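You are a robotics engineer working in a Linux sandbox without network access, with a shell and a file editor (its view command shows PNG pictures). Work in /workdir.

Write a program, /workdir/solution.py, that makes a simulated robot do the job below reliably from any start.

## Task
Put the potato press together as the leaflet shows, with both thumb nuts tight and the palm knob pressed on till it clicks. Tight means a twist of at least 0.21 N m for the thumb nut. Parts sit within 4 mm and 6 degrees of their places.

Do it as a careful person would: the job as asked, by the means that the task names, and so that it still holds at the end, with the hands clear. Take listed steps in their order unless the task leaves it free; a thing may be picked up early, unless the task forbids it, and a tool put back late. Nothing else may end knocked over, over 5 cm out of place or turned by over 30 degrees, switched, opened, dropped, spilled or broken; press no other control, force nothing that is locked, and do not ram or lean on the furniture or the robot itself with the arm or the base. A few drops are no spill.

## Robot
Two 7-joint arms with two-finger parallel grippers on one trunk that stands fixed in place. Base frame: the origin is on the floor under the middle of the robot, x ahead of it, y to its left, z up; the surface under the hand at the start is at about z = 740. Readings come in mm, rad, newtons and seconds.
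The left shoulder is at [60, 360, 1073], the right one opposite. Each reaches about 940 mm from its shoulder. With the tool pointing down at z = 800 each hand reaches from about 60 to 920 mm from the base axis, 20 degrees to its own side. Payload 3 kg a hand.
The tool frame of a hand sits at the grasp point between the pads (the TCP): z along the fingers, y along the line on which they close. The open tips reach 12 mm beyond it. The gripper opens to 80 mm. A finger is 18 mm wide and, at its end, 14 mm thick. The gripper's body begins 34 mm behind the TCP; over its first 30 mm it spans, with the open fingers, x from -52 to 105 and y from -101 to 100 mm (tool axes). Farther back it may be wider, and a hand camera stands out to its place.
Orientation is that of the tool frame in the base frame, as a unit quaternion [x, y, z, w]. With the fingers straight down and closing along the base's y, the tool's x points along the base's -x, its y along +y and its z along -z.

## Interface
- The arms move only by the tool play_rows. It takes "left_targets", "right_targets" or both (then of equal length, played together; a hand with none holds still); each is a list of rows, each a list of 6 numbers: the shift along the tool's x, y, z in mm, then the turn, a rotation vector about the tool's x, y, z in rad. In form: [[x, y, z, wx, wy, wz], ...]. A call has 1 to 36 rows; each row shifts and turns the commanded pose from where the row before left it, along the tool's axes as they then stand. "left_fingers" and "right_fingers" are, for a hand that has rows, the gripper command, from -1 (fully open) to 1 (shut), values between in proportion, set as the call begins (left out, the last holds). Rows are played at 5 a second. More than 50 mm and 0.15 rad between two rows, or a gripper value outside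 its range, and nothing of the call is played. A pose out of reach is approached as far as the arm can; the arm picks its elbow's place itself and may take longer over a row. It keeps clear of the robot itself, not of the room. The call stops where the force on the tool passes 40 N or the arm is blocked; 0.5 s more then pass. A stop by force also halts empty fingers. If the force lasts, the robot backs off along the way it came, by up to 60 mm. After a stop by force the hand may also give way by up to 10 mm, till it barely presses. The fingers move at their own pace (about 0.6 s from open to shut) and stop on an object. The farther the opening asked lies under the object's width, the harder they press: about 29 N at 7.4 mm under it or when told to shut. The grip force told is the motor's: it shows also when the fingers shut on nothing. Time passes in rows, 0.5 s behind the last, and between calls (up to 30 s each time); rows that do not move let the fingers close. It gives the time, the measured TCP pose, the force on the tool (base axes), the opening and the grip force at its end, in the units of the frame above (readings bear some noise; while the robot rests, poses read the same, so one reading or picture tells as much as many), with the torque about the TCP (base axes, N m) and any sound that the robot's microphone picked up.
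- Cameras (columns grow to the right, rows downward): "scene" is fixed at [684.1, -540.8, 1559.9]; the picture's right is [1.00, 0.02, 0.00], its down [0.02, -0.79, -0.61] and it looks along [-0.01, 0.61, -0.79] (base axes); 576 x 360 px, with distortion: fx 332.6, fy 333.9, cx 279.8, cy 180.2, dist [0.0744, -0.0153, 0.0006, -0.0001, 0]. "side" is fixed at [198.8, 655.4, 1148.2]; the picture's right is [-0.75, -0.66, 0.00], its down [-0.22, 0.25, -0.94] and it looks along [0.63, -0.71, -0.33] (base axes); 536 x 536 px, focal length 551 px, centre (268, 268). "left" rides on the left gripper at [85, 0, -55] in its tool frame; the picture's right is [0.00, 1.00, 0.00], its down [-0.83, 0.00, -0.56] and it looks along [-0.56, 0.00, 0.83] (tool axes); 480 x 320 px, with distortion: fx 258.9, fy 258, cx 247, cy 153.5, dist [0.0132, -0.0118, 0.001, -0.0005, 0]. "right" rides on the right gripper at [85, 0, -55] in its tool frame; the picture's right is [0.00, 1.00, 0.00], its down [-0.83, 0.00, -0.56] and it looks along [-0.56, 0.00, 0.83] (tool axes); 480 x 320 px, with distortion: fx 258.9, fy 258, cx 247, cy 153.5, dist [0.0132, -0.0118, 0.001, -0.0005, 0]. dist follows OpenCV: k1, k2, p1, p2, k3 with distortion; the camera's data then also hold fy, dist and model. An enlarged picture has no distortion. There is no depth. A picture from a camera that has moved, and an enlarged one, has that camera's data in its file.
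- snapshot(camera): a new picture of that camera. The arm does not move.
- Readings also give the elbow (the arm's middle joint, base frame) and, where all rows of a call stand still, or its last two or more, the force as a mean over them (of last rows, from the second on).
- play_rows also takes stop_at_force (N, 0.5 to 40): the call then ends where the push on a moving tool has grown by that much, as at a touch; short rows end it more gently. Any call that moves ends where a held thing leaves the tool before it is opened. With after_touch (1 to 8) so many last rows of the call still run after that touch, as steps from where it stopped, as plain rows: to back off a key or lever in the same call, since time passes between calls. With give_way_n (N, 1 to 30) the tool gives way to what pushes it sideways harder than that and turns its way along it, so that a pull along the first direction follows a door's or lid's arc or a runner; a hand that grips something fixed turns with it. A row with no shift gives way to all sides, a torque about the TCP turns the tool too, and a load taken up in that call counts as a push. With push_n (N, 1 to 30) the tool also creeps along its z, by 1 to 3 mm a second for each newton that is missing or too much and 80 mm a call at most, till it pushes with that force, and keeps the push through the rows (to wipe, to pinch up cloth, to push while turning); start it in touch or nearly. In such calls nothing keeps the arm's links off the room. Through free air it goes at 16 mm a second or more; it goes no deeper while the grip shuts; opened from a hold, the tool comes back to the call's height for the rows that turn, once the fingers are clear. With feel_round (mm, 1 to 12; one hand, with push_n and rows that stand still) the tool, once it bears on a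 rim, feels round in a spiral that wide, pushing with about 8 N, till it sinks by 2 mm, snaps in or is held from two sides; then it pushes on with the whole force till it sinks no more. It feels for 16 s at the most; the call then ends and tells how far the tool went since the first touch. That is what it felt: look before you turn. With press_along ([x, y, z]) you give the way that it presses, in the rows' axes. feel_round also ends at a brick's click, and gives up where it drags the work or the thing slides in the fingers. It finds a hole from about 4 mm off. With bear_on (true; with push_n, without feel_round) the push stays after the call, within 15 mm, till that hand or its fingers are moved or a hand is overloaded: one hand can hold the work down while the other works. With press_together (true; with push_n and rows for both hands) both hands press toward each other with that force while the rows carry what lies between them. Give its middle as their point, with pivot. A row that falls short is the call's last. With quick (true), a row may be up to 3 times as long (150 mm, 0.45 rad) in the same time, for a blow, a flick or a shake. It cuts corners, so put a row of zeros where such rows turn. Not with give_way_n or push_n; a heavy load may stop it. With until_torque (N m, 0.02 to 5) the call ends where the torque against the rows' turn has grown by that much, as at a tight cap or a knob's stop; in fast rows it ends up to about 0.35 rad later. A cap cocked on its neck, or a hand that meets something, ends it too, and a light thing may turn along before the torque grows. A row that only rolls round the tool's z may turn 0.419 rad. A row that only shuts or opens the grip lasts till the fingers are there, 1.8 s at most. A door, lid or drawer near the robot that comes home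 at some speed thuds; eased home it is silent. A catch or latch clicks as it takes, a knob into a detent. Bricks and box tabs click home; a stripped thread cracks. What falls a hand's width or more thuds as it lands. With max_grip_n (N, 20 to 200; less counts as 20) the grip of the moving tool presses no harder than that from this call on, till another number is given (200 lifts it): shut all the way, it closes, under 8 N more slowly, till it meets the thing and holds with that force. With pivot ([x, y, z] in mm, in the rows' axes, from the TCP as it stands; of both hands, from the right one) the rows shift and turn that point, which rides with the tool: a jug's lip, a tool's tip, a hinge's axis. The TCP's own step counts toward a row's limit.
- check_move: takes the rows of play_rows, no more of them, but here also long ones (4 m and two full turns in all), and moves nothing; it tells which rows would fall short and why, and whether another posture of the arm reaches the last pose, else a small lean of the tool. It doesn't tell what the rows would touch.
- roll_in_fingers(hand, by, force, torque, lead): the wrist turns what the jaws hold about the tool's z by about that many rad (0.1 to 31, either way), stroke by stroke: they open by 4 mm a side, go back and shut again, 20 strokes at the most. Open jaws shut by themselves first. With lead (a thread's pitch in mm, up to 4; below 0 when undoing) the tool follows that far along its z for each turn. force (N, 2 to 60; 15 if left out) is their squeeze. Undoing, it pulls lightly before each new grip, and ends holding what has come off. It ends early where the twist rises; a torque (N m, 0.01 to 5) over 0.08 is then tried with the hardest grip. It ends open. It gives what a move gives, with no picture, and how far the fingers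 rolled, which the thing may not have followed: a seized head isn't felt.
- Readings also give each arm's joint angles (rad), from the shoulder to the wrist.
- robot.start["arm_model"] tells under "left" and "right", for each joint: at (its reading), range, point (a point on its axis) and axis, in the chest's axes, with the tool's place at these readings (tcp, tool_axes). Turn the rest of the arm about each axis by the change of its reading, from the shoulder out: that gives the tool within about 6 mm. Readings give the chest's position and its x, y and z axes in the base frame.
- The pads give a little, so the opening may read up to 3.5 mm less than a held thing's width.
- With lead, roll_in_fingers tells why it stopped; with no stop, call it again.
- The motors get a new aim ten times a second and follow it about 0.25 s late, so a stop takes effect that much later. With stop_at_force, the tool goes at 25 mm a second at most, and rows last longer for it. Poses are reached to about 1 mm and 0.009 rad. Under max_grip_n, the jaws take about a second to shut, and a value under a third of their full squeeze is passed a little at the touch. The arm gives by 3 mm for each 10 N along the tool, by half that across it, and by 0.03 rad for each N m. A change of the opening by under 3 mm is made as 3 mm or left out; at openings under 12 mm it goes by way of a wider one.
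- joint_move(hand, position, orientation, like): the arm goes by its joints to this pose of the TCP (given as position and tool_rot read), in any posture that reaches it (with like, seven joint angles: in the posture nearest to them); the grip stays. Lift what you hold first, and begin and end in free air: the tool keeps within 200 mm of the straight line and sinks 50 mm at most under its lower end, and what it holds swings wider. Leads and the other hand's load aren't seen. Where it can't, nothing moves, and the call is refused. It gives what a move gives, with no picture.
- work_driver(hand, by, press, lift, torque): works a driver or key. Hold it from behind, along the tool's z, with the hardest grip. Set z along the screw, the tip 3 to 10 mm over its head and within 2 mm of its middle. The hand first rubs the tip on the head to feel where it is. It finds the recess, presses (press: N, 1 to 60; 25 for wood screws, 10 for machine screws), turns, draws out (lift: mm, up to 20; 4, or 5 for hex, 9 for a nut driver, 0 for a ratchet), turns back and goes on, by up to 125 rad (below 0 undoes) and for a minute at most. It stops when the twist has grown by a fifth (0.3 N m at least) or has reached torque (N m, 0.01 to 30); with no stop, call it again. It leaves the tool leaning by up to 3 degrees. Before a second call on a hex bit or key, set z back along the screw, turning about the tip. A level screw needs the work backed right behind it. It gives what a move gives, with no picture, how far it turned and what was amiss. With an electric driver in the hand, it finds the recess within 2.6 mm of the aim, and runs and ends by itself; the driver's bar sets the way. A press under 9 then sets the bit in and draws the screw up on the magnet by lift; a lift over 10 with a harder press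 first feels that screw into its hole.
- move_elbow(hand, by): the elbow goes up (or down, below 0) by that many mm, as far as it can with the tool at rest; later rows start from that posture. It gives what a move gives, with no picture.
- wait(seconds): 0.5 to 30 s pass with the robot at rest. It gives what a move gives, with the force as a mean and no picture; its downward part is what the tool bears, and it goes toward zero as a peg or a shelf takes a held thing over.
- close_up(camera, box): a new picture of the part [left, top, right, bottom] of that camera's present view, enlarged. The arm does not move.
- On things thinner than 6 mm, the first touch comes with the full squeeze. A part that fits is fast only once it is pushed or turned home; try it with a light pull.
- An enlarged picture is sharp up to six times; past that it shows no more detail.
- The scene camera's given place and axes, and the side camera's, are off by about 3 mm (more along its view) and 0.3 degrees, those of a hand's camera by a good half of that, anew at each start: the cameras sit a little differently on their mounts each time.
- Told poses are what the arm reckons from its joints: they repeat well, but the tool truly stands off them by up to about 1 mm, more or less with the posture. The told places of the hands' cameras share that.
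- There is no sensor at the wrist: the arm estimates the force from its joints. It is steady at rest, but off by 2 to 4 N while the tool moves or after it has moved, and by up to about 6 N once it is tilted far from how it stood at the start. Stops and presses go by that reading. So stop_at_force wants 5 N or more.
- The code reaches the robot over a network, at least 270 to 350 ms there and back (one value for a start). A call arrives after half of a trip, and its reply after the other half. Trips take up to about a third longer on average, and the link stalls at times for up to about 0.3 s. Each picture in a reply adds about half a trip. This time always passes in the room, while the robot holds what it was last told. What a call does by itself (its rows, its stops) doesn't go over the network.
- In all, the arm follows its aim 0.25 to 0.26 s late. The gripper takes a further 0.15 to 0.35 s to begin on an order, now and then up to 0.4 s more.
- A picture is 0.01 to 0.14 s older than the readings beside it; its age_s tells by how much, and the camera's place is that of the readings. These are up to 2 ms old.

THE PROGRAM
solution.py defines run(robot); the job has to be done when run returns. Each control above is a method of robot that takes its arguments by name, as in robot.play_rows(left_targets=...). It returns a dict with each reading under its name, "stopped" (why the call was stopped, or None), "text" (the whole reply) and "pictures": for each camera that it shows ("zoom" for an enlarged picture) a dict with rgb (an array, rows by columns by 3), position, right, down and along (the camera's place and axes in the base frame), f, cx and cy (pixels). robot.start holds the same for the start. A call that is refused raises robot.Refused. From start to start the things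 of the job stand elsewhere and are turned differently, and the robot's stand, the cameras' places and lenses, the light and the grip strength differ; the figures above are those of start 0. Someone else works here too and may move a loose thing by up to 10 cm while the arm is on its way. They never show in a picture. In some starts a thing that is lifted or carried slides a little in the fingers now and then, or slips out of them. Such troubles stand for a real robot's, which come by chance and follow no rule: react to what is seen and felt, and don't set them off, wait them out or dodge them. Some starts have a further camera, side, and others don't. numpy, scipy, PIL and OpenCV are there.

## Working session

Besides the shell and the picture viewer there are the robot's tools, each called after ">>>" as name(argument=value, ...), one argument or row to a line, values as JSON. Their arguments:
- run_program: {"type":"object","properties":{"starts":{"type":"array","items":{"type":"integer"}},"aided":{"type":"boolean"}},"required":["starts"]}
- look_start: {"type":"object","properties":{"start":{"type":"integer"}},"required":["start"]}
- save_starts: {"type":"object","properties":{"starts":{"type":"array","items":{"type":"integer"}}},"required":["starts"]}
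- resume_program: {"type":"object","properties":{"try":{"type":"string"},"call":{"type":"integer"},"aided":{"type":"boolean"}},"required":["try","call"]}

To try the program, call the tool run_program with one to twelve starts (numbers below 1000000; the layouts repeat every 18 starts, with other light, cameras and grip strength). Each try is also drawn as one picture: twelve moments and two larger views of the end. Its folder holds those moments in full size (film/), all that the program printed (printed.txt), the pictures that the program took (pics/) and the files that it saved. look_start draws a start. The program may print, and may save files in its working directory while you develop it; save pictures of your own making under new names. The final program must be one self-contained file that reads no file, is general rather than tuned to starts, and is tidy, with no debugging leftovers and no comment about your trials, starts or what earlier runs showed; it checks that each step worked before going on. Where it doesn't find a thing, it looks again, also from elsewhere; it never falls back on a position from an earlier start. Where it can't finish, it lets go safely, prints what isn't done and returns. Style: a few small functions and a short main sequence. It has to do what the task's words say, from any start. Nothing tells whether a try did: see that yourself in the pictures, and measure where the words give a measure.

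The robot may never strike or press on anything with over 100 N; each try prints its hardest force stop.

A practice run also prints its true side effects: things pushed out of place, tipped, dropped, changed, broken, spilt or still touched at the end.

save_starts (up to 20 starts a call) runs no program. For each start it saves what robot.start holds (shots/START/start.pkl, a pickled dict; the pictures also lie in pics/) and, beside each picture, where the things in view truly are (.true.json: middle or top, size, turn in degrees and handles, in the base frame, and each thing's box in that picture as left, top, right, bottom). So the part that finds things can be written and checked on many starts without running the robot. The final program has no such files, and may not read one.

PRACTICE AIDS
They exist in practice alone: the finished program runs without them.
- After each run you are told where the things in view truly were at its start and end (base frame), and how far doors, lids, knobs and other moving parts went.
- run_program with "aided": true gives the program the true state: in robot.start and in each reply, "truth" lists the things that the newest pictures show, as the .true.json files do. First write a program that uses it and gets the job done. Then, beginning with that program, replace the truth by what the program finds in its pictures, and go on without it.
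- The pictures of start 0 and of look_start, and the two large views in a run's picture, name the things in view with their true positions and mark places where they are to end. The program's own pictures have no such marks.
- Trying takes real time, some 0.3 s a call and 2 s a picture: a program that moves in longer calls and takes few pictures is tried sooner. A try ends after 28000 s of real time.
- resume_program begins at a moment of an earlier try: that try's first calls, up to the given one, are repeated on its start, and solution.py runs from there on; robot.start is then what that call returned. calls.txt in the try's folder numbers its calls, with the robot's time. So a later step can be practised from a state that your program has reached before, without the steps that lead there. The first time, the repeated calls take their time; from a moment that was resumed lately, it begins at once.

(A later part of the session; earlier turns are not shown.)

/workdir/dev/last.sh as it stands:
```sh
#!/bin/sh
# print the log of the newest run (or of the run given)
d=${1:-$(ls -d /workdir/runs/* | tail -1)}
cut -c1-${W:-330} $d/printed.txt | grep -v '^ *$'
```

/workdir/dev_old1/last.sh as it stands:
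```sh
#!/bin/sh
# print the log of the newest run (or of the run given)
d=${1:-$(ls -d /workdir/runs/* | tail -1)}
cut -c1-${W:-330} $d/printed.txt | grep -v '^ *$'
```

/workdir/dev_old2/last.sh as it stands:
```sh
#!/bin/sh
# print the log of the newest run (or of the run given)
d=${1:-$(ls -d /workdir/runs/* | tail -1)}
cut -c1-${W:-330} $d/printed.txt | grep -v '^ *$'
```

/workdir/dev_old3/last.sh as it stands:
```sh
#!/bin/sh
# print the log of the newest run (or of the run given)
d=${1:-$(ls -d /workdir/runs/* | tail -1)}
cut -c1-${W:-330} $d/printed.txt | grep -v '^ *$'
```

```bash
cd /workdir && W=260 dev/last.sh runs/019_start46; echo; W=260 dev/last.sh runs/019_start45 | sed -n '/ricing disc/,$p'
```

```text
spacer sleeve -70 time 0 call 0
lens right [-0.38 -0.61  3.07] [ 1.9 -0.3  2.1] [761.2   -7.05 740.  ] 84.84 0.76
lens left [0.63 0.56 1.37] [ 0.8  2.6 -0.9] [760.19  -7.36 740.  ] 84.87 0.75
survey leaflet [839. -16.] 0.96 bar [ 573. -203.] 0.93 knob [ 734. -272.] 0.86 sleeve [660. -62.] 0.86 nut [ 572. -295.] 0.84 cradle [582.   9.] 0.82 sleeve [834. 309.] 0.82 cup [684. 145.] 0.76 tube [742. 337.] 0.68 nut [ 910. -315.] 0.64 disc [697. 231.] 0.9
   pick right [660.4 -62.4 782. ] 5.0 tilt -0.0 cost 6.2
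   seen [ 0.4  -0.03 -0.  ] 0.83 [ 0.3  0.7  0.2  1.7 -0.2  0.7  0.5]
   grip 20.8 44.2 [ 0.19  0.33 -0.01] 0.7 bias [-0.3  0.1  0.7] [ 0.5 -1.6  0. ]
   held [ 0.16  0.02 -0.13] [-0.   0.1  0. ] 0.85 20.8 #5 true [-2.0, -1.0] z 1 tilt 0
   base [761.05  -7.29 739.76] 84.81 0.05 0.77
   down [-69.3  -0.1  98.5] [0.9, 0.7, 0.0] {'time': 138.9}
   let go {'time': 140.9}
   check [ 0.6 -2.  -2.7] 0.6 0.83 #7 true [-1.0, -0.0] z 0 tilt 0
   check [-0.  -0.5  0. ] 0.6 0.82 #8 true [-1.0, -0.0] z 0 tilt 0
spacer sleeve 70 time 151.0 call 54
   pick left [834.  308.6 782.8] -20.0 tilt -6.0 cost 7.4
   seen [-0.69 -1.25 -0.  ] 0.84 [ 0.1  1.   0.   1.2  0.   0.8 -0.3]
   grip 20.8 43.9 [-0.44 -0.01 -0.04] 0.73 bias [-0.6 -0.1  0.8] [-0.4 -1.3 -0. ]
   HEARD thud time 176.7 call 63
the left arm was stopped: stopped in row 11 (left hand): the held thing left the tool; the commanded pose is now the measured one
   !! at 176.7 call 63 [('right', [430.0, -420.0, 1060.0], 79.8, {'time': 160.0}), ('left', [785.0, 129.0, 929.0], 0.0, {'stopped': 'stopped in row 11 (left hand): the held thing left the tool; the comma', 'time': 176.7, 'heard': 'thud'})]
   !! truth [('base', [760.0, -7.0, 825.0], 0), ('cup', [684.0, 145.0, 759.0], 0), ('sleeve', [754.0, -77.0, 777.0], 0), ('sleeve', [805.0, 234.0, 751.0], 90), ('cradle', [581.0, 9.0, 746.0], 0), ('disc', [697.0, 231.0, 761.0], 0), ('tube', [742.0, 337.0, 770.
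survey leaflet [839. -16.] 0.96 bar [ 573. -203.] 0.93 knob [ 734. -272.] 0.86 nut [ 572. -295.] 0.84 cradle [582.   9.] 0.82 cup [684. 145.] 0.76 tube [742. 337.] 0.68 nut [ 910. -315.] 0.64 disc [697. 231.] 0.90 ring [ 641. -138.] 0.75 plunger [581. 168.] 0.
      hunt [824. 238. 751.] 90.0 0.83
   examine [([825.0, 238.0, 751.0], 90, 0.84, 951), ([784.0, 229.0, 751.0], 90, 0.85, 871)] #13 true [-20.0, -4.0] z -15 tilt 90
no hand can take the spacer sleeve
   !! at 256.7 call 93 [('right', [431.0, -419.0, 1060.0], 79.8, {'time': 207.3}), ('left', [745.0, 244.0, 975.0], 80.0, {'time': 256.7})]
   !! truth [('base', [760.0, -7.0, 825.0], 0), ('cup', [684.0, 145.0, 759.0], 0), ('sleeve', [754.0, -77.0, 777.0], 0), ('sleeve', [805.0, 234.0, 751.0], 90), ('cradle', [581.0, 9.0, 746.0], 0), ('disc', [697.0, 231.0, 761.0], 0), ('tube', [742.0, 337.0, 770.
survey leaflet [839. -16.] 0.96 bar [ 573. -203.] 0.93 knob [ 734. -272.] 0.86 nut [ 572. -295.] 0.84 cradle [582.   9.] 0.82 cup [684. 145.] 0.76 tube [742. 337.] 0.68 nut [ 910. -315.] 0.64 disc [697. 231.] 0.90 ring [ 641. -138.] 0.75 plunger [581. 168.] 0.
      hunt [783. 229. 751.] 90.0 0.79
   examine [([784.0, 230.0, 751.0], 90, 0.86, 881), ([825.0, 238.0, 751.0], 90, 0.84, 952)] #15 true [-20.0, -4.0] z -15 tilt 90
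no hand can take the spacer sleeve
   !! at 324.8 call 122 [('right', [430.0, -420.0, 1060.0], 79.8, {'time': 286.9}), ('left', [746.0, 244.0, 975.0], 80.0, {'time': 324.8})]
   !! truth [('base', [760.0, -7.0, 825.0], 0), ('cup', [684.0, 145.0, 759.0], 0), ('sleeve', [754.0, -77.0, 777.0], 0), ('sleeve', [805.0, 234.0, 751.0], 90), ('cradle', [581.0, 9.0, 746.0], 0), ('disc', [697.0, 231.0, 761.0], 0), ('tube', [742.0, 337.0, 770.
survey leaflet [839. -16.] 0.96 bar [ 573. -203.] 0.93 knob [ 734. -272.] 0.86 nut [ 572. -295.] 0.84 cradle [582.   9.] 0.82 cup [684. 145.] 0.76 tube [742. 337.] 0.68 nut [ 910. -315.] 0.64 disc [697. 231.] 0.90 ring [ 641. -138.] 0.75 plunger [581. 168.] 0.
      hunt [783. 230. 751.] 90.0 0.85
   examine [([784.0, 229.0, 751.0], 90, 0.86, 876), ([825.0, 238.0, 751.0], 90, 0.84, 943)] #17 true [-20.0, -4.0] z -15 tilt 90
no hand can take the spacer sleeve
   !! at 392.2 call 151 [('right', [430.0, -420.0, 1060.0], 79.8, {'time': 354.9}), ('left', [745.0, 244.0, 975.0], 80.0, {'time': 392.2})]
   !! truth [('base', [760.0, -7.0, 825.0], 0), ('cup', [684.0, 145.0, 759.0], 0), ('sleeve', [754.0, -77.0, 777.0], 0), ('sleeve', [805.0, 234.0, 751.0], 90), ('cradle', [581.0, 9.0, 746.0], 0), ('disc', [697.0, 231.0, 761.0], 0), ('tube', [742.0, 337.0, 770.
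survey leaflet [839. -16.] 0.96 bar [ 573. -203.] 0.93 knob [ 734. -272.] 0.86 nut [ 572. -295.] 0.84 cradle [582.   9.] 0.82 cup [684. 145.] 0.76 tube [742. 337.] 0.68 nut [ 910. -315.] 0.64 disc [697. 231.] 0.90 ring [ 641. -138.] 0.75 plunger [581. 168.] 0.
      hunt [783. 229. 751.] 90.0 0.83
   examine [([784.0, 230.0, 751.0], 90, 0.87, 898), ([825.0, 238.0, 751.0], 90, 0.86, 982)] #19 true [-20.0, -4.0] z -15 tilt 90
no hand can take the spacer sleeve
   !! at 458.2 call 180 [('right', [430.0, -420.0, 1060.0], 79.8, {'time': 421.4}), ('left', [745.0, 244.0, 975.0], 80.0, {'time': 458.2})]
   !! truth [('base', [760.0, -7.0, 825.0], 0), ('cup', [684.0, 145.0, 759.0], 0), ('sleeve', [754.0, -77.0, 777.0], 0), ('sleeve', [805.0, 234.0, 751.0], 90), ('cradle', [581.0, 9.0, 746.0], 0), ('disc', [697.0, 231.0, 761.0], 0), ('tube', [742.0, 337.0, 770.
survey leaflet [839. -16.] 0.96 bar [ 573. -203.] 0.93 knob [ 734. -272.] 0.86 nut [ 572. -295.] 0.84 cradle [582.   9.] 0.82 cup [684. 145.] 0.76 tube [742. 337.] 0.68 nut [ 910. -315.] 0.64 disc [697. 231.] 0.90 ring [ 641. -138.] 0.75 plunger [581. 168.] 0.
      hunt [783. 229. 751.] 90.0 0.78
   examine [([784.0, 230.0, 751.0], 90, 0.86, 885), ([825.0, 238.0, 751.0], 90, 0.85, 975)] #21 true [-20.0, -4.0] z -15 tilt 90
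no hand can take the spacer sleeve
   !! at 525.4 call 209 [('right', [430.0, -420.0, 1060.0], 79.8, {'time': 487.6}), ('left', [746.0, 243.0, 975.0], 80.0, {'time': 525.4})]
   !! truth [('base', [760.0, -7.0, 825.0], 0), ('cup', [684.0, 145.0, 759.0], 0), ('sleeve', [754.0, -77.0, 777.0], 0), ('sleeve', [805.0, 234.0, 751.0], 90), ('cradle', [581.0, 9.0, 746.0], 0), ('disc', [697.0, 231.0, 761.0], 0), ('tube', [742.0, 337.0, 770.
Not fitted: spacer sleeve, mash cup, hopper cradle, ricing disc, hopper tube, press plunger, bridge bar, thumb nut, thumb nut, buffer ring, palm knob.

ricing disc 0 time 436.3 call 183
   pick left [673.4 253.5 769.5] -15.0 tilt 0.0 cost 13.6
   seen [-0.13 -0.66  0.  ] 0.68 [ 0.1  0.7  0.   1.9 -0.   0.6 -0.1]
   grip 57.4 35.6 [ 1.18 -0.31 -0.14] 0.65 bias [ 1.4 -0.  -0.5] [-0.2  0.3  0. ]
the left arm was stopped: stopped in row 6 (left hand): the held thing left the tool; the commanded pose is now the measured one
   !! at 458.5 call 192 [('right', [430.0, -420.0, 1060.0], 80.2, {'time': 444.8}), ('left', [679.0, 220.0, 831.0], 47.5, {'stopped': 'stopped in row 6 (left hand): the held thing left the tool; the comman', 'time': 458.5})]
   !! truth [('base', [721.0, -20.0, 825.0], 0), ('cup', [722.0, -19.0, 769.0], 0), ('sleeve', [715.0, 50.0, 777.0], 0), ('sleeve', [728.0, -89.0, 777.0], 0), ('cradle', [721.0, -20.0, 804.0], 0), ('disc', [663.0, 205.0, 746.0], 9), ('tube', [761.0, 321.0, 770
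survey leaflet [846.   3.] 0.96 bar [ 559. -280.] 0.93 knob [ 570. -132.] 0.92 nut [ 682. -281.] 0.86 nut [ 758. -264.] 0.82 tube [762. 321.] 0.69 ring [ 803. -208.] 0.77 plunger [590. 225.] 0.67 rest [673. 254.] 0.00
   examine [([584.0, 227.0, 760.0], 0, 0.36, 13)] #36 true [79.0, -22.0] z -20 tilt 9
      hunt [877. 192. 740.] 0.0 0.56
   examine [([881.0, 185.0, 740.0], 0, 0.35, 1)] #37 true [-218.0, 20.0] z -0 tilt 9
      hunt [877. 192. 740.] 0.0 0.57
   examine [([881.0, 185.0, 740.0], 0, 0.33, -9)] #38 true [-218.0, 20.0] z -0 tilt 9
      hunt [877. 124. 740.] 0.0 0.56
   examine [([875.0, 119.0, 740.0], 0, 0.64, 110)] #39 true [-212.0, 86.0] z -0 tilt 9
no hand can take the ricing disc
   !! at 584.0 call 240 [('right', [430.0, -420.0, 1060.0], 80.2, {'time': 488.7}), ('left', [819.0, 141.0, 976.0], 79.4, {'time': 584.0})]
   !! truth [('base', [721.0, -20.0, 825.0], 0), ('cup', [722.0, -19.0, 769.0], 0), ('sleeve', [715.0, 50.0, 777.0], 0), ('sleeve', [728.0, -89.0, 777.0], 0), ('cradle', [721.0, -20.0, 804.0], 0), ('disc', [663.0, 205.0, 746.0], 9), ('tube', [761.0, 321.0, 770
survey leaflet [846.   3.] 0.96 bar [ 559. -280.] 0.93 knob [ 570. -132.] 0.92 nut [ 682. -281.] 0.86 nut [ 758. -264.] 0.82 tube [762. 321.] 0.69 ring [ 803. -208.] 0.77 plunger [590. 225.] 0.67 rest [673. 254.] 0.00
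   examine [([589.0, 223.0, 760.0], 0, 0.28, -185)] #40 true [74.0, -18.0] z -20 tilt 9
      hunt [877. 104. 740.] 0.0 0.53
      hunt [876. 191. 740.] 0.0 0.55
      hunt [876. 193. 740.] 0.0 0.52
      hunt [ 880. -181.  740.] 0.0 0.48
   examine [([872.0, 185.0, 740.0], 0, 0.38, 34)] #41 true [-209.0, 20.0] z -0 tilt 9
   examine [([875.0, 106.0, 740.0], 0, 0.67, 116)] #42 true [-212.0, 99.0] z -0 tilt 9
no hand can take the ricing disc
   !! at 729.2 call 281 [('right', [430.0, -420.0, 1060.0], 80.2, {'time': 643.8}), ('left', [811.0, 126.0, 976.0], 79.4, {'time': 729.2})]
   !! truth [('base', [721.0, -20.0, 825.0], 0), ('cup', [722.0, -19.0, 769.0], 0), ('sleeve', [715.0, 50.0, 777.0], 0), ('sleeve', [728.0, -89.0, 777.0], 0), ('cradle', [721.0, -20.0, 804.0], 0), ('disc', [663.0, 205.0, 746.0], 9), ('tube', [761.0, 321.0, 770
survey leaflet [846.   3.] 0.96 bar [ 559. -280.] 0.93 knob [ 570. -132.] 0.92 nut [ 682. -281.] 0.86 nut [ 758. -264.] 0.82 tube [762. 321.] 0.69 ring [ 803. -208.] 0.77 plunger [590. 225.] 0.67 rest [673. 254.] 0.00
   examine [([590.0, 229.0, 760.0], 0, 0.32, -71)] #43 true [73.0, -24.0] z -20 tilt 9
      hunt [879. -67. 740.] 0.0 0.5
   examine [([874.0, -73.0, 740.0], 0, 0.31, -29)] #44 true [-211.0, 278.0] z -0 tilt 9
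   examine [([874.0, 186.0, 740.0], 0, 0.35, 4)] #45 true [-211.0, 19.0] z -0 tilt 9
   examine [([881.0, 185.0, 740.0], 0, 0.29, -33)] #46 true [-218.0, 20.0] z -0 tilt 9
   examine [([874.0, 186.0, 740.0], 0, 0.41, 62)] #47 true [-211.0, 19.0] z -0 tilt 9
the ricing disc is not to be seen
   !! at 922.2 call 338 [('right', [430.0, -420.0, 1060.0], 80.2, {'time': 866.3}), ('left', [818.0, 204.0, 975.0], 79.4, {'time': 922.2})]
   !! truth [('base', [721.0, -20.0, 825.0], 0), ('cup', [722.0, -19.0, 769.0], 0), ('sleeve', [715.0, 50.0, 777.0], 0), ('sleeve', [728.0, -89.0, 777.0], 0), ('cradle', [721.0, -20.0, 804.0], 0), ('disc', [663.0, 205.0, 746.0], 9), ('tube', [761.0, 321.0, 770
survey leaflet [846.   3.] 0.96 bar [ 559. -280.] 0.93 knob [ 570. -132.] 0.92 nut [ 682. -281.] 0.86 nut [ 758. -264.] 0.82 tube [762. 321.] 0.69 ring [ 803. -208.] 0.77 plunger [590. 225.] 0.67 rest [673. 254.] 0.00
   examine [([584.0, 227.0, 760.0], 0, 0.34, -18)] #48 true [79.0, -22.0] z -20 tilt 9
      hunt [877. 125. 740.] 0.0 0.58
   examine [([874.0, 123.0, 740.0], 0, 0.64, 118)] #49 true [-211.0, 82.0] z -0 tilt 9
no hand can take the ricing disc
   !! at 1004.3 call 373 [('right', [429.0, -420.0, 1060.0], 80.2, {'time': 951.1}), ('left', [819.0, 142.0, 976.0], 79.4, {'time': 1004.3})]
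   !! truth [('base', [721.0, -20.0, 825.0], 0), ('cup', [722.0, -19.0, 769.0], 0), ('sleeve', [715.0, 50.0, 777.0], 0), ('sleeve', [728.0, -89.0, 777.0], 0), ('cradle', [721.0, -20.0, 804.0], 0), ('disc', [663.0, 205.0, 746.0], 9), ('tube', [761.0, 321.0, 770
survey leaflet [846.   3.] 0.96 bar [ 559. -280.] 0.93 knob [ 570. -132.] 0.92 nut [ 682. -281.] 0.86 nut [ 758. -264.] 0.82 tube [762. 321.] 0.69 ring [ 803. -208.] 0.77 plunger [590. 225.] 0.67 rest [673. 254.] 0.00
   examine [([588.0, 223.0, 760.0], 0, 0.29, -161)] #50 true [75.0, -18.0] z -20 tilt 9
      hunt [877. 191. 740.] 0.0 0.54
      hunt [876. 193. 740.] 0.0 0.53
      hunt [879. -17. 740.] 0.0 0.48
      hunt [880. -83. 740.] 0.0 0.52
      hunt [ 880. -181.  740.] 0.0 0.49
   examine [([883.0, 185.0, 740.0], 0, 0.31, -22)] #51 true [-220.0, 20.0] z -0 tilt 9
   examine [([880.0, 186.0, 740.0], 0, 0.2, -90)] #52 true [-217.0, 19.0] z -0 tilt 9
   examine [([874.0, -89.0, 740.0], 0, 0.45, 63)] #53 true [-211.0, 294.0] z -0 tilt 9
   examine [([886.0, -177.0, 740.0], 0, 0.35, 1)] #54 true [-223.0, 382.0] z -0 tilt 9
   examine [([874.0, -23.0, 740.0], 0, 0.44, 57)] #55 true [-211.0, 228.0] z -0 tilt 9
the ricing disc is not to be seen
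   !! at 1212.7 call 434 [('right', [786.0, -57.0, 975.0], 80.2, {'time': 1212.7}), ('left', [430.0, 420.0, 1060.0], 79.4, {'time': 1155.7})]
   !! truth [('base', [721.0, -20.0, 825.0], 0), ('cup', [722.0, -19.0, 769.0], 0), ('sleeve', [715.0, 50.0, 777.0], 0), ('sleeve', [728.0, -89.0, 777.0], 0), ('cradle', [721.0, -20.0, 804.0], 0), ('disc', [663.0, 205.0, 746.0], 9), ('tube', [761.0, 321.0, 770
Not fitted: ricing disc, hopper tube, press plunger, bridge bar, thumb nut, thumb nut, buffer ring, palm knob.
```

```bash
cd /workdir && W=260 dev/last.sh runs/019_start47 | sed -n '/^bridge bar/,$p'
```

```text
bridge bar 0 time 607.6 call 247
   pick left [550.3  30.  753.5] -90.0 tilt 0.0 cost 6.6
   seen [ 0.29 -0.49  0.  ] 0.96 [ 0.3  0.6  0.2  2.  -0.3  0.5 -0.8]
   grip 27.8 42.6 [-0.06 -0.24 -0.01] 0.94 bias [-0.  0. -0.] [0.1 0.1 0. ]
   held [ 0.39  0.05 -0.25] [0.3 0.2 0.1] 0.85 27.8 #59 true [1.0, 1.0] z -0 tilt 0
   base [750.38  29.52 740.15] 87.16 0.08 0.56
   down [-1.000e-01  2.000e-01  1.455e+02] [1.1, -1.3, 0.0] {'time': 634.6}
   let go {'time': 636.6}
   check [-0.1 -0.2 -0.6] 0.4 0.86 #61 true [1.0, 1.0] z -0 tilt 0
thumb nut -70 time 643.2 call 265
   pick right [528.8 -98.1 756. ] 50.0 tilt -0.0 cost 4.4
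   seen [-0.56 -0.1   0.  ] 0.86 [ 0.4  0.5  0.1  2.2 -0.2  0.4 -0.2]
   grip 29.2 42.1 [0.24 0.57 0.09] 0.73 bias [ 0.7 -0.5 -0.5] [-1.8 -0.2  0. ]
   held [ 0.13  0.   -0.1 ] [-0. -0. -0.] 0.87 29.2 #65 true [1.0, -0.0] z -0 tilt 2
   base [749.66  29.87 739.9 ] 87.16 0.04 0.83
   down [-70.4  -0.6 165.5] [0.1, 1.0, 0.1] {'stopped': 'stopped in row 2 (right hand): the force on the tool changed by as muc', 'time': 679.2}
   roll [ 0.7 -0.4  4.1] [-0.03, 0.12, -0.12] 45.2 {'time': 745.9, 'fingers rolled': 17.977, 'strokes': 7}
   roll [ 0.8 -0.1  1.4] [0.01, 0.07, -0.18] 45.8 {'time': 811.1, 'fingers rolled': 15.708, 'strokes': 6}
   roll [ 0.6 -0.1  0.9] [0.08, 0.12, -0.22] 44.8 {'stopped': 'the twist at the wrist rose to the torque asked for', 'time': 847.8, 'fingers rolled': 4.084, 'strokes': 4}
   wrench [-0.1, 0.13, -0.37] 28.5 42.4 -0.817 {'stopped': 'stopped in row 3 (right hand): the torque grew by the amount asked; th', 'time': 853.7}
   more [0.23, 0.41, -0.16] 28.5 {'time': 856.0}
   let go {'time': 858.0}
   check [ 0.3 -0.1 -0.5] 0.3 0.78 #67 true [1.0, -1.0] z 0 tilt 0
thumb nut 70 time 862.8 call 296
   pick right [ 697.8 -153.   756. ] 40.0 tilt -0.0 cost 2.7
   seen [-0.34 -0.27 -0.  ] 0.86 [ 0.2  0.8  0.1  1.7 -0.1  0.7 -0.3]
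   grip 29.0 41.8 [-0.    0.8   0.15] 0.83 bias [ 0.4 -0.  -0.2] [-0.1 -0.2  0. ]
   pick left [540.   0. 756.] -55.0 tilt -0.0 cost 3.9
   seen [ 0.88 -0.09  0.  ] 0.8 [ 0.4  0.6  0.2  2.  -0.2  0.5 -0.2]
   grip 29.0 42.0 [-0.06 -0.22  0.1 ] 0.84 bias [ 0.5 -0.  -0.2] [-0.  -0.4 -0. ]
the left arm was stopped: stopped in row 7 (left hand): the held thing left the tool; the commanded pose is now the measured one
   !! at 915.8 call 316 [('right', [430.0, -420.0, 1060.0], 44.0, {'time': 899.7}), ('left', [598.0, 26.0, 863.0], 0.0, {'stopped': 'stopped in row 7 (left hand): the held thing left the tool; the comman', 'time': 915.8})]
   !! truth [('base', [751.0, 29.0, 825.0], 0), ('cup', [751.0, 29.0, 769.0], 0), ('sleeve', [754.0, 100.0, 777.0], 0), ('sleeve', [747.0, -41.0, 777.0], 0), ('cradle', [751.0, 29.0, 804.0], 0), ('disc', [750.0, 30.0, 802.0], 0), ('tube', [750.0, 30.0, 833.0],
survey leaflet [835.  61.] 0.95 knob [ 632. -233.] 0.91 ring [ 768. -279.] 0.77 rest [571. 189.] 0.00
   examine [([560.0, 10.0, 740.0], 0, 0.91, 1170), ([562.0, 9.0, 755.0], 180, 0.38, 92)] #75 true [1.0, -0.0] z -0 tilt 0
   pick left [560.4  10.  756. ] -55.0 tilt -0.0 cost 3.9
   seen [-0.23 -0.3   0.  ] 0.8 [ 0.5  0.7  0.2  2.  -0.2  0.5 -0.2]
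   grip 28.5 41.7 [-0.43 -0.24 -0.05] 0.86 bias [ 0.2 -0.  -0.1] [-0.2 -0.3 -0. ]
   held [ 0.26 -0.02 -0.12] [-0.1 -0.1 -0. ] 0.84 28.5 #79 true [0.0, 0.0] z -0 tilt 0
   base [750.32  29.05 740.05] 87.18 0.08 0.84
   down [ 70.1   0.  165.2] [-1.6, -0.6, 0.3] {'time': 1011.1}
   roll [-0.1 -0.   4.6] [-0.02, 0.0, -0.15] 44.8 {'time': 1078.1, 'fingers rolled': 18.85, 'strokes': 7}
   roll [ 0.1 -0.   1.8] [0.08, 0.06, -0.11] 44.8 {'time': 1142.8, 'fingers rolled': 15.708, 'strokes': 6}
   roll [-0.   0.2  0.7] [-0.08, -0.07, -0.26] 44.8 {'stopped': 'the twist at the wrist rose to the torque asked for', 'time': 1178.2, 'fingers rolled': 3.211, 'strokes': 4}
   wrench [-0.07, -0.19, -0.29] 28.8 42.2 0.215 {'stopped': 'stopped in row 8 (left hand): the torque grew by the amount asked; the', 'time': 1186.5}
   more [-0.26, -0.14, 0.08] 29.0 {'time': 1188.8}
   let go {'time': 1191.0}
   check [0.1 0.5 0.1] 0.3 0.76 #81 true [0.0, 0.0] z -0 tilt 0
buffer ring 0 time 1195.7 call 372
   pick right [ 767.5 -279.4  755.1] 25.0 tilt -12.0 cost 5.6
   seen [0.25 0.46 0.  ] 0.79 [ 0.1  0.9  0.   1.7  0.1  0.4 -0.4]
   grip 24.5 2.2 [-0.05  1.02  0.05] 0.51 bias [ 1.5 -0.1 -0.7] [ 0.4  0.3 -0. ]
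   held [ 5.56 -0.31 -2.53] [ 0.3 -3.7  0. ] 0.49 24.5 #85 true [-3.0, -5.0] z 3 tilt 0
   base [749.84  29.85 739.9 ] 87.42 0.04 0.75
   down [ 5.000e-01 -1.000e-01  1.674e+02] [-0.5, -1.2, 4.1] {'time': 1229.8}
   let go {'time': 1232.0}
   check [-0.2 -1.4  7.6] 0.4 0.36 #87 true [-2.0, -3.0] z 3 tilt 47
   check [ 0.6 -1.2  7. ] 0.8 0.29 #88 true [-2.0, -3.0] z 3 tilt 47
   check [ 0.8 -1.2  6.6] 0.1 0.22 #89 true [-2.0, -3.0] z 3 tilt 47
the buffer ring is not in its place
   !! at 1250.7 call 396 [('right', [698.0, 0.0, 975.0], 79.8, {'time': 1250.7}), ('left', [430.0, 420.0, 1060.0], 80.0, {'time': 1203.6})]
   !! truth [('base', [751.0, 29.0, 825.0], 0), ('cup', [751.0, 29.0, 769.0], 0), ('sleeve', [754.0, 100.0, 777.0], 0), ('sleeve', [747.0, -41.0, 777.0], 0), ('cradle', [751.0, 29.0, 804.0], 0), ('disc', [750.0, 30.0, 802.0], 0), ('tube', [750.0, 30.0, 833.0],
survey leaflet [835.  61.] 0.95 knob [ 632. -233.] 0.91 rest [571. 189.] 0.00
   on base [ -1.8  -0.2 167.9] 0.17 #90 true [-2.0, -1.0] z -7 tilt 47
   examine [([852.0, -138.0, 740.0], 0, 0.34, -14)] #91 true [-104.0, 165.0] z 161 tilt 47
the buffer ring is not to be seen
   !! at 1351.0 call 431 [('right', [794.0, -154.0, 974.0], 79.8, {'time': 1351.0}), ('left', [429.0, 420.0, 1060.0], 80.0, {'time': 1332.0})]
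   !! truth [('base', [751.0, 29.0, 825.0], 0), ('cup', [751.0, 29.0, 769.0], 0), ('sleeve', [754.0, 100.0, 777.0], 0), ('sleeve', [747.0, -41.0, 777.0], 0), ('cradle', [751.0, 29.0, 804.0], 0), ('disc', [750.0, 30.0, 802.0], 0), ('tube', [750.0, 30.0, 833.0],
survey leaflet [835.  61.] 0.95 knob [ 632. -233.] 0.91 rest [571. 189.] 0.00
   on base [ -1.9  -0.  167.7] 0.17 #92 true [-2.0, -1.0] z -7 tilt 47
the buffer ring is not to be seen
   !! at 1416.0 call 458 [('right', [430.0, -420.0, 1060.0], 79.8, {'time': 1379.0}), ('left', [695.0, 56.0, 975.0], 80.0, {'time': 1416.0})]
   !! truth [('base', [751.0, 29.0, 825.0], 0), ('cup', [751.0, 29.0, 769.0], 0), ('sleeve', [754.0, 100.0, 777.0], 0), ('sleeve', [747.0, -41.0, 777.0], 0), ('cradle', [751.0, 29.0, 804.0], 0), ('disc', [750.0, 30.0, 802.0], 0), ('tube', [750.0, 30.0, 833.0],
survey leaflet [835.  61.] 0.95 knob [ 632. -233.] 0.91 rest [571. 189.] 0.00
   examine [([469.0, 331.0, 740.0], 0, 0.05, -639)] #93 true [279.0, -304.0] z 161 tilt 47
   on base [ -1.5  -0.6 166.9] 0.13 #94 true [-2.0, -1.0] z -6 tilt 47
the buffer ring is not to be seen
   !! at 1515.3 call 493 [('right', [430.0, -420.0, 1060.0], 79.8, {'time': 1459.4}), ('left', [696.0, 56.0, 975.0], 80.0, {'time': 1515.3})]
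   !! truth [('base', [751.0, 29.0, 825.0], 0), ('cup', [751.0, 29.0, 769.0], 0), ('sleeve', [754.0, 100.0, 777.0], 0), ('sleeve', [747.0, -41.0, 777.0], 0), ('cradle', [751.0, 29.0, 804.0], 0), ('disc', [750.0, 30.0, 802.0], 0), ('tube', [750.0, 30.0, 833.0],
survey leaflet [835.  61.] 0.95 knob [ 632. -233.] 0.91 rest [571. 189.] 0.00
   on base [ -1.7  -0.6 166.9] 0.13 #95 true [-2.0, -1.0] z -6 tilt 47
the buffer ring is not to be seen
   !! at 1593.5 call 522 [('right', [429.0, -420.0, 1061.0], 79.8, {'time': 1557.8}), ('left', [696.0, 56.0, 975.0], 80.0, {'time': 1593.5})]
   !! truth [('base', [751.0, 29.0, 825.0], 0), ('cup', [751.0, 29.0, 769.0], 0), ('sleeve', [754.0, 100.0, 777.0], 0), ('sleeve', [747.0, -41.0, 777.0], 0), ('cradle', [751.0, 29.0, 804.0], 0), ('disc', [750.0, 30.0, 802.0], 0), ('tube', [750.0, 30.0, 833.0],
survey leaflet [835.  61.] 0.95 knob [ 632. -233.] 0.91 rest [571. 189.] 0.00
   on base [ -2.   -0.  158.3] 0.16 #96 true [-2.0, -1.0] z 3 tilt 47
the buffer ring is not to be seen
   !! at 1674.1 call 551 [('right', [430.0, -421.0, 1060.0], 79.8, {'time': 1636.6}), ('left', [696.0, 56.0, 976.0], 80.0, {'time': 1674.1})]
   !! truth [('base', [751.0, 29.0, 825.0], 0), ('cup', [751.0, 29.0, 769.0], 0), ('sleeve', [754.0, 100.0, 777.0], 0), ('sleeve', [747.0, -41.0, 777.0], 0), ('cradle', [751.0, 29.0, 804.0], 0), ('disc', [750.0, 30.0, 802.0], 0), ('tube', [750.0, 30.0, 833.0],
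Not fitted: buffer ring, palm knob.
```

```bash
cd /workdir && for s in 37 50 36 49 38; do echo == $s; W=200 dev/last.sh runs/019_start$s | grep -E "HEARD|!! at|hunt|examine|wrench|more|taken|^the|^no |SHORT|feel|Traceback"; done; echo; for s in 37 50 36 49 38 47; do W=200 dev/last.sh runs/019_start$s | sed -n '/^buffer ring/,/^palm/p' | grep -E "grip|held|check|down" | head -4; echo; done
```

```text
== 37
   HEARD thud time 139.8 call 47
   SHORT [781.5 -44.3 948.8] [-11.6 -22.9   9.9] [ 0.002  0.001 -0.01 ]
   SHORT [781.5 -44.3 948.8] [-11.  -22.4   9.2] [ 0.002  0.001 -0.01 ]
   SHORT [781.5 -44.3 948.8] [-11.  -22.4   9.4] [ 0.002  0.001 -0.01 ]
the left arm was stopped: out of reach
   !! at 254.9 call 100 [('right', [430.0, -420.0, 1060.0], 80.1, {'time': 42.2}), ('left', [757.0, -38.0, 940.0], 73.4, {'time': 254.9, 'left hand out of reach, approached as far as the arm can': 'ro
   examine [([611.0, -2.0, 740.0], 0, 0.82, 2941), ([611.0, -2.0, 752.0], 180, 0.82, 2634)] #25 true [1.0, -0.0] z 0 tilt 0
   SHORT [781.5 -44.3 948.7] [-11.3 -23.7   9.1] [-0.005 -0.003 -0.009]
   SHORT [781.5 -44.3 948.7] [-11.1 -22.5   8.4] [-0.002 -0.004 -0.009]
   SHORT [781.5 -44.3 948.7] [-10.1 -22.4   8.2] [-0.002 -0.004 -0.009]
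the left arm was stopped: out of reach
   !! at 362.2 call 146 [('right', [430.0, -420.0, 1060.0], 80.1, {'time': 342.7}), ('left', [758.0, -37.0, 941.0], 73.4, {'time': 362.2, 'left hand out of reach, approached as far as the arm can': 'r
   examine [([612.0, -1.0, 740.0], 0, 0.81, 2916), ([612.0, -1.0, 752.0], 180, 0.81, 2606)] #30 true [1.0, 0.0] z 0 tilt 0
   SHORT [782.3 -43.2 948.7] [-10.4 -22.3   8.5] [-0.002 -0.003 -0.012]
   SHORT [782.3 -43.2 948.7] [-10.5 -22.1   8.9] [-0.002 -0.003 -0.012]
   SHORT [782.3 -43.2 948.7] [ -9.7 -22.2   8.1] [-0.002 -0.003 -0.012]
the left arm was stopped: out of reach
   !! at 470.3 call 192 [('right', [430.0, -420.0, 1060.0], 80.1, {'time': 450.6}), ('left', [759.0, -36.0, 940.0], 73.4, {'time': 470.3, 'left hand out of reach, approached as far as the arm can': 'r
   examine [([612.0, -1.0, 740.0], 0, 0.82, 2942), ([612.0, -1.0, 752.0], 180, 0.81, 2619)] #35 true [1.0, -1.0] z 0 tilt 0
   wrench [-0.46, 0.25, -0.18] 28.6 30.5 -0.744 {'stopped': 'stopped in row 2 (right hand): the torque grew by the amount asked; th', 'time': 955.5}
   more [-0.24, 0.34, 0.22] 28.6 {'time': 957.7}
   wrench [-0.02, -0.04, -0.22] 28.6 30.2 0.768 {'stopped': 'stopped in row 2 (left hand): the torque grew by the amount asked; the', 'time': 1194.0}
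   more [0.19, -0.09, 0.5] 28.6 {'time': 1196.2}
   HEARD snap time 1275.8 call 428
== 50
   wrench [-0.05, -0.1, 0.18] 29.2 31.4 -0.888 {'stopped': 'stopped in row 2 (right hand): the torque grew by the amount asked; th', 'time': 673.1}
   more [-0.15, 0.1, 0.31] 29.2 {'time': 675.3}
   wrench [-0.17, -0.12, -0.01] 28.8 31.3 0.522 {'stopped': 'stopped in row 5 (left hand): the torque grew by the amount asked; the', 'time': 915.3}
   more [-0.05, -0.19, 0.18] 28.5 {'time': 917.6}
   HEARD snap time 997.9 call 318
== 36
   wrench [0.35, -0.14, 0.0] 29.4 26.8 -0.874 {'stopped': 'stopped in row 2 (right hand): the torque grew by the amount asked; th', 'time': 693.6}
   more [0.2, -0.05, 0.06] 29.4 {'time': 695.8}
the right arm was stopped: stopped in row 7 (right hand): the held thing left the tool; the commanded pose is now the measured one
   !! at 720.4 call 245 [('right', [577.0, -196.0, 791.0], 0.0, {'stopped': 'stopped in row 7 (right hand): the held thing left the tool; the comma', 'time': 720.4}), ('left', [430.0, 420.0, 1060.0], 
   examine [([585.0, -235.0, 740.0], 0, 0.89, 1114), ([586.0, -234.0, 755.0], 180, 0.37, 72)] #67 true [-1.0, 1.0] z -0 tilt 0
   wrench [0.0, 0.12, -0.15] 28.6 27.3 -0.476 {'time': 984.9}
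   wrench [0.13, 0.03, -0.29] 29.4 26.4 0.7 {'stopped': 'stopped in row 2 (left hand): the torque grew by the amount asked; the', 'time': 1007.7}
   more [0.22, 0.03, 0.08] 29.3 {'time': 1009.9}
the buffer ring is not in the hand
   !! at 1039.8 call 327 [('right', [765.0, -192.0, 755.0], 20.3, {'stopped': 'stopped in row 2 (right hand): the held thing left the tool; the comma', 'time': 1039.8}), ('left', [430.0, 420.0, 1060.0
   examine [([765.0, -193.0, 740.0], 0, 0.92, 1223)] #78 true [-0.0, 1.0] z -0 tilt 0
   HEARD snap time 1173.7 call 388
== 49
   HEARD thud time 147.6 call 50
the hopper tube is not where it was
   !! at 340.2 call 140 [('right', [430.0, -420.0, 1060.0], 79.9, {'time': 297.7}), ('left', [804.0, 298.0, 820.0], 79.9, {'time': 340.2})]
   examine [([836.0, 353.0, 740.0], 0, 0.67, 1440)] #33 true [-0.0, 1.0] z 0 tilt 0
   wrench [-0.29, -0.14, 0.03] 28.6 37.2 0.394 {'time': 697.8}
   wrench [-0.07, -0.01, 0.21] 28.9 37.4 -0.873 {'stopped': 'stopped in row 2 (right hand): the torque grew by the amount asked; th', 'time': 730.2}
   more [-0.1, 0.05, 0.57] 28.9 {'time': 732.5}
   wrench [0.34, -0.13, -0.11] 28.6 37.7 0.789 {'stopped': 'stopped in row 2 (left hand): the torque grew by the amount asked; the', 'time': 975.4}
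   more [0.18, 0.0, 0.22] 28.6 {'time': 977.6}
   HEARD snap time 1062.0 call 341
== 38
the spacer sleeve is not where it was
   !! at 119.3 call 35 [('right', [552.0, 167.0, 802.0], 80.0, {'time': 119.3}), ('left', [429.0, 420.0, 1060.0], 80.0, {'time': 112.1})]
   examine [([547.0, 258.0, 740.0], 0, 0.91, 1217)] #3 true [-0.0, 1.0] z 0 tilt 0
   SHORT [546.8 257.6 804. ] [3.  0.3 4.1] [ 0.002  0.008 -0.001]
   wrench [0.07, 0.09, -0.19] 29.1 42.1 -0.883 {'stopped': 'stopped in row 2 (right hand): the torque grew by the amount asked; th', 'time': 790.2}
   more [-0.1, 0.01, 0.31] 29.0 {'time': 792.4}
   wrench [-0.25, -0.19, -0.46] 28.5 41.6 0.745 {'stopped': 'stopped in row 3 (left hand): the torque grew by the amount asked; the', 'time': 1037.0}
   more [0.05, -0.1, 0.0] 28.5 {'time': 1039.2}
   HEARD snap time 1120.4 call 346

   grip 24.4 1.6 [0.48 0.27 0.04] 0.42 bias [ 1.6 -0.1 -0.6] [0.1 0.5 0. ]
   held [ 0.7  -0.07 -0.3 ] [ 0.1 -0.3  0. ] 0.57 24.4 #84 true [-0.0, -2.0] z 1 tilt 0
   down [ 1.000e-01 -1.000e-01  1.655e+02] [1.1, 4.8, 2.0] {'time': 1236.9}
   check [-0.   1.  -0.4] 0.2 0.87 #86 true [-0.0, -0.0] z 0 tilt 0

   grip 24.8 2.4 [-0.2  -0.55  0.04] 0.52 bias [ 1.4  0.2 -0.6] [-0.4  0.3 -0. ]
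   held [ 2.    0.24 -0.9 ] [-0.4 -0.9  0. ] 0.51 24.8 #70 true [-2.0, -1.0] z 1 tilt 1
   down [  0.3  -0.2 166. ] [0.1, -0.8, 2.2] {'time': 960.8}
   check [ 1.9  0.3 -0.2] 0.0 0.87 #72 true [-0.0, 3.0] z 0 tilt 0

   !! at 1039.8 call 327 [('right', [765.0, -192.0, 755.0], 20.3, {'stopped': 'stopped in row 2 (right hand): the held thing left the tool; the comma', 'time': 1039.8}), ('left', [430.0, 420.0, 1060.0
   grip 24.3 1.4 [ 0.26 -0.28  0.05] 0.65 bias [-0.  0. -0.] [0.  0.4 0. ]
   held [ 0.49 -0.06 -0.33] [ 0.1 -0.2 -0. ] 0.57 24.6 #82 true [-1.0, -1.0] z -0 tilt 0
   down [  0.2   0.3 166. ] [-0.5, -0.2, 1.7] {'time': 1139.2}

   grip 23.5 4.5 [-0.01  0.25  0.04] 0.44 bias [-5.1  0.4  3.1] [-0.1  4.5  0. ]
   held [ 0.33 -0.01 -0.15] [-0. -0.  0.] 0.5 23.5 #70 true [-0.0, -1.0] z -0 tilt 0
   down [5.000e-01 1.000e-01 1.657e+02] [-0.3, 0.4, 1.4] {'time': 1025.9}
   check [ 0.2  1.  -0.7] 0.4 0.86 #72 true [-1.0, 0.0] z 0 tilt 0

   grip 23.5 4.7 [-0.25  0.36  0.03] 0.41 bias [-4.5 -0.5  3.3] [-0.1  4.9  0. ]
   held [-3.76 -0.11  2.77] [0.2 4.3 0. ] 0.48 23.5 #73 true [1.0, 2.0] z -2 tilt 0
   down [-1.000e-01  3.000e-01  1.659e+02] [0.9, -2.3, -0.9] {'time': 1081.5}
   check [ 0.7  1.3 -0.1] 0.1 0.83 #75 true [-2.0, -0.0] z 0 tilt 0

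   grip 24.5 2.2 [-0.05  1.02  0.05] 0.51 bias [ 1.5 -0.1 -0.7] [ 0.4  0.3 -0. ]
   held [ 5.56 -0.31 -2.53] [ 0.3 -3.7  0. ] 0.49 24.5 #85 true [-3.0, -5.0] z 3 tilt 0
   down [ 5.000e-01 -1.000e-01  1.674e+02] [-0.5, -1.2, 4.1] {'time': 1229.8}
   check [-0.2 -1.4  7.6] 0.4 0.36 #87 true [-2.0, -3.0] z 3 tilt 47
```

```bash
cd /workdir && for s in 37 50 36 49 38 45 46 47; do echo == $s; W=200 dev/last.sh runs/019_start$s | awk '/time [0-9.]+ call/ && !/HEARD/ && !/!!/{n=$1" "$2} /held \[/{print n, $0}' | cut -c1-130 | awk '{gsub(/\[/,"[ "); print}' | awk '{x=$5+0; z=$7+0; if (x>1||x<-1||z>1||z<-1) print}'; done; ls runs/019_start45/pics | head -80 | tr '\n' ' '
```

```text
== 37
== 50
buffer ring    held [  2.    0.24 -0.9 ] [ -0.4 -0.9  0. ] 0.51 24.8 #70 true [ -2.0, -1.0] z 1 tilt 1
== 36
== 49
== 38
buffer ring    held [ -3.76 -0.11  2.77] [ 0.2 4.3 0. ] 0.48 23.5 #73 true [ 1.0, 2.0] z -2 tilt 0
== 45
spacer sleeve    held [  0.1   0.17 -2.04] [  0.2  0.3 -0. ] 0.88 20.5 #5 true [ -1.0, 0.0] z -0 tilt 0
== 46
== 47
buffer ring    held [  5.56 -0.31 -2.53] [  0.3 -3.7  0. ] 0.49 24.5 #85 true [ -3.0, -5.0] z 3 tilt 0
000_left.json 000_left.png 000_right.json 000_right.png 000_scene.json 000_scene.png 000_side.json 000_side.png 004_right.json 004_right.png 006_right.json 006_right.png 009_right.json 009_right.png 011_right.json 011_right.png 014_right.json 014_right.png 017_right.json 017_right.png 020_right.json 020_right.png 025_left.json 025_left.png 028_left.json 028_left.png 030_left.json 030_left.png 033_left.json 033_left.png 036_left.json 036_left.png 039_left.json 039_left.png 042_left.json 042_left.png 048_zoom.json 048_zoom.png 053_zoom.json 053_zoom.png 057_zoom.json 057_zoom.png 058_right.json 058_right.png 059_zoom.json 059_zoom.png 067_zoom.json 067_zoom.png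 073_zoom.json 073_zoom.png 075_scene.json 075_scene.png 083_right.json 083_right.png 085_right.json 085_right.png 088_right.json 088_right.png 090_right.json 090_right.png 093_left.json 093_left.png 096_left.json 096_left.png 098_left.json 098_left.png 101_left.json 101_left.png 103_zoom.json 103_zoom.png 106_zoom.json 106_zoom.png 108_zoom.json 108_zoom.png 111_zoom.json 111_zoom.png 115_zoom.json 115_zoom.png 119_zoom.json 119_zoom.png 
```

```bash
cd /workdir && cat dev/show.py dev/sheet.py dev/plans.py; ls runs/019_start45/pics | grep png | sed -n 40,110p | tr '\n' ' '; W=220 dev/last.sh runs/019_start45 | head -30
```

```text
import sys,pickle,glob; sys.path.insert(0,'/workdir/dev')
import core; from core import *; from sheet import sheet
SH={s.name:s for s in vars(core).values() if isinstance(s,Shape)}
def load(run):
    F=pickle.load(open(glob.glob(f'/workdir/runs/{run}*')[0]+'/fits.pkl','rb'))
    return F
def views(f): return [View(*v) for v in f['views']]
def others(f): return [Thing(SH[n],p) for n,p in f['others']]
def draw(v,shape,at,oth=(),gain=None,col=(0,255,0)):
    im=cv2.resize(v.picture['rgb'],None,fx=2,fy=2,interpolation=cv2.INTER_CUBIC)
    im=np.clip(im*(gain or min(2,215/np.percentile(im,97))),0,255).astype(np.uint8)
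    if shape is not None:
        for u in v.trace(shape,at,oth)[1]: cv2.circle(im,(int(round(u[0]*2+.5)),int(round(u[1]*2+.5))),2,col,-1)
    return im
if __name__=='__main__':
    F=load(sys.argv[1])
    if len(sys.argv)==2: print(' '.join(f"{i}:{f['shape'].split()[-1]}" for i,f in enumerate(F)))
    else:
        out=[]
        for a in sys.argv[2:]:
            i,_,j=a.partition('.'); f=F[int(i)]; v=views(f)[int(j or -1)]
            out.append((a+' '+f['shape'],draw(v,SH[f['shape']],f['at'],others(f))))
        sheet(out,'/workdir/pics/a.png',4 if len(out)>6 else 3 if len(out)>4 else 2,1 if len(out)>6 else 1.2)
import sys,pickle,cv2,numpy as np
def sheet(items,out,cols=4,scale=1.0,bright=1.0):
    ims=[]
    for tag,im in items:
        im=np.clip(im.astype(np.float32)*bright,0,255).astype(np.uint8)
        im=cv2.resize(im,(int(480*scale),int(320*scale)),interpolation=cv2.INTER_CUBIC).copy()
        cv2.putText(im,tag,(3,14),0,0.45,(0,255,0),1); ims.append(im)
    while len(ims)%cols: ims.append(np.zeros_like(ims[0]))
    cv2.imwrite(out,np.vstack([np.hstack(ims[i:i+cols]) for i in range(0,len(ims),cols)])[...,::-1])
import sys,time; sys.path.insert(0,'/workdir/dev')
from show import *
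class Fake:
    def __init__(s,n): s.start=pickle.load(open(f'/workdir/shots/{n}/start.pkl','rb'))
for n in map(int,sys.argv[1:]):
    t0=time.time()
    job=Job(Fake(n)); L=[Thing(SH[a],p) for a,p in pickle.load(open(f'/workdir/dev/layout{n}.pkl','rb'))]
    job.base=L[0]; job.note(L[1:])
    s=''
    def desc(plan,goal):
        global s
        arm=plan.arm; arm.aim=plan.start@plan.hold; ways=[]
        arm.follow=lambda way,**k:(ways.append(way),True)[1]
        job.carry(plan,goal); w=ways[0]
        st=[inv(a)@b for a,b in zip([arm.aim]+w,w)]
        assert max(norm(x[:3,3]) for x in st)<50 and max(norm(turn_of(x)) for x in st)<.15
        h=[p[2,3]-TABLE-plan.hold[2,3] for p in w]
        return f"{plan.arm.side[0]}{np.degrees(np.arcsin(plan.hold[2,0])):.0f}/{plan.cost:.0f}h{np.median(h):.0f}"
    def pick(plan):
        if not plan.arm: raise Setback
    def put(plan,at):
        global s
        s+=f"RELAY({desc(plan,up(20)@at@plan.hold)})"; job.thing.pose=at
    job.pick,job.put_down=pick,put
    for step in STEPS:
        s+=' '+step.shape.name.split()[-1][:3]+':'
        try:
            plan=job.choose(step)
            s+=desc(plan,job.tool_for(plan,step,max(step.entry+25,190-plan.hold[2,3])))
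        except Setback: s+='FAIL'
        thing=job.thing
        thing.seat=pose((step.x,0,step.seat)); job.loose.remove(thing); job.fitted.append(thing); job.set_base(job.base.pose)
    print(n,s,f'{time.time()-t0:.0f}s')
119_zoom.png 120_left.png 121_zoom.png 131_zoom.png 134_zoom.png 138_zoom.png 141_scene.png 148_right.png 151_right.png 153_right.png 155_right.png 158_left.png 161_left.png 163_left.png 165_left.png 167_zoom.png 170_zoom.png 172_zoom.png 175_zoom.png 179_zoom.png 182_zoom.png 183_left.png 184_zoom.png 195_zoom.png 200_zoom.png 204_zoom.png 207_zoom.png 208_right.png 209_zoom.png 217_zoom.png 221_zoom.png 226_zoom.png 229_scene.png 236_right.png 238_right.png 240_right.png 243_right.png 246_left.png 248_left.png 250_left.png 252_left.png 254_zoom.png 257_zoom.png 259_zoom.png 261_zoom.png 263_zoom.png 266_zoom.png 268_zoom.png 270_zoom.png 272_zoom.png 274_zoom.png 277_zoom.png 279_zoom.png 282_scene.png 288_right.png 290_right.png 292_right.png 294_right.png 297_left.png 300_left.png 302_left.png 304_left.png 306_zoom.png 308_zoom.png 310_zoom.png 313_zoom.png 315_zoom.png 317_zoom.png 319_zoom.png 321_zoom.png 323_zoom.png spacer sleeve -70 time 0 call 0
lens right [-1.07 -0.92 -0.88] [-0.3 -3.4  3.2] [722.08 -19.92 740.  ] 95.18 0.79
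lens left [0.61 0.81 2.9 ] [ 1.   3.7 -0.1] [721.45 -19.17 740.  ] 95.24 0.8
survey leaflet [846.   3.] 0.96 bar [ 559. -280.] 0.93 knob [ 570. -132.] 0.92 sleeve [510. 234.] 0.89 nut [ 682. -281.] 0.86 sleeve [855. 278.] 0.85 nut [ 758. -264.] 0.82 cradle [569.   4.] 0.82 cup [730. 154.] 0.76 tu
   pick right [510.1 234.3 782. ] 30.0 tilt -0.0 cost 6.2
   seen [ 1.38 -0.43 -0.  ] 0.82 [ 0.7  1.   0.3  1.3 -0.3  0.9  0.6]
   grip 20.5 36.2 [ 0.49 -0.29 -0.05] 0.73 bias [-0.9  0.   1.4] [ 0.3 -1.4  0. ]
   held [ 0.1   0.17 -2.04] [ 0.2  0.3 -0. ] 0.88 20.5 #5 true [-1.0, 0.0] z -0 tilt 0
   base [722.09 -19.92 739.82] 95.23 0.02 0.78
   down [-69.3  -0.1  98.6] [2.3, 2.2, 2.9] {'time': 141.2}
   let go {'time': 143.2}
   check [ 0.1 -0.7 -1.1] 0.3 0.84 #7 true [-0.0, 1.0] z 0 tilt 0
spacer sleeve 70 time 147.9 call 51
   pick left [854.5 278.1 782.8] -25.0 tilt -6.0 cost 9.0
   seen [5.34 6.4  0.  ] 0.07 [ 0.1  1.1  0.   1.   0.   0.9 -0.3]
the spacer sleeve is not where it was
   !! at 162.0 call 55 [('right', [430.0, -420.0, 1060.0], 79.8, {'time': 155.8}), ('left', [855.0, 278.0, 805.0], 80.2, {'time': 162.0})]
   !! truth [('base', [721.0, -20.0, 825.0], 0), ('cup', [729.0, 153.0, 759.0], 0), ('sleeve', [913.0, 271.0, 761.0], 0), ('sleeve', [728.0, -89.0, 777.0], 0), ('cradle', [568.0, 4.0, 746.0], 0), ('disc', [673.0, 253.0, 
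survey leaflet [846.   3.] 0.96 bar [ 559. -280.] 0.93 knob [ 570. -132.] 0.92 nut [ 682. -281.] 0.86 nut [ 758. -264.] 0.82 cradle [569.   4.] 0.82 cup [730. 154.] 0.76 tube [762. 321.] 0.69 disc [673. 254.] 0.88 ring [
   examine [([913.0, 272.0, 740.0], 0, 0.82, 1029)] #9 true [-0.0, -1.0] z 0 tilt 0
   pick left [912.1 273.5 784.5] -45.0 tilt -30.0 cost 12.7
   seen [-0.32 -0.53  0.  ] 0.8 [-0.1  1.3  0.3  0.8  0.1  0.7 -0.9]
   grip 20.9 35.9 [0.8  0.04 0.13] 0.8 bias [ 0.3 -0.   0.5] [ 0.1 -4.1 -0. ]
   held [-0.29 -0.25  0.6 ] [ 0.  -2.9  0. ] 0.85 20.9 #13 true [-0.0, -0.0] z -1 tilt 0
   base [720.7  -18.97 739.77] 95.28 0.11 0.67
   down [69.5  0.4 98.9] [2.4, -0.3, 2.6] {'time': 260.6}
   let go {'time': 262.5}
   check [-0.7 -1.1 -0. ] 0.6 0.89 #15 true [1.0, -1.0] z 0 tilt 0
mash cup 0 time 268.2 call 105
   pick left [729.8 153.6 774. ] -50.0 tilt -0.0 cost 6.4
```

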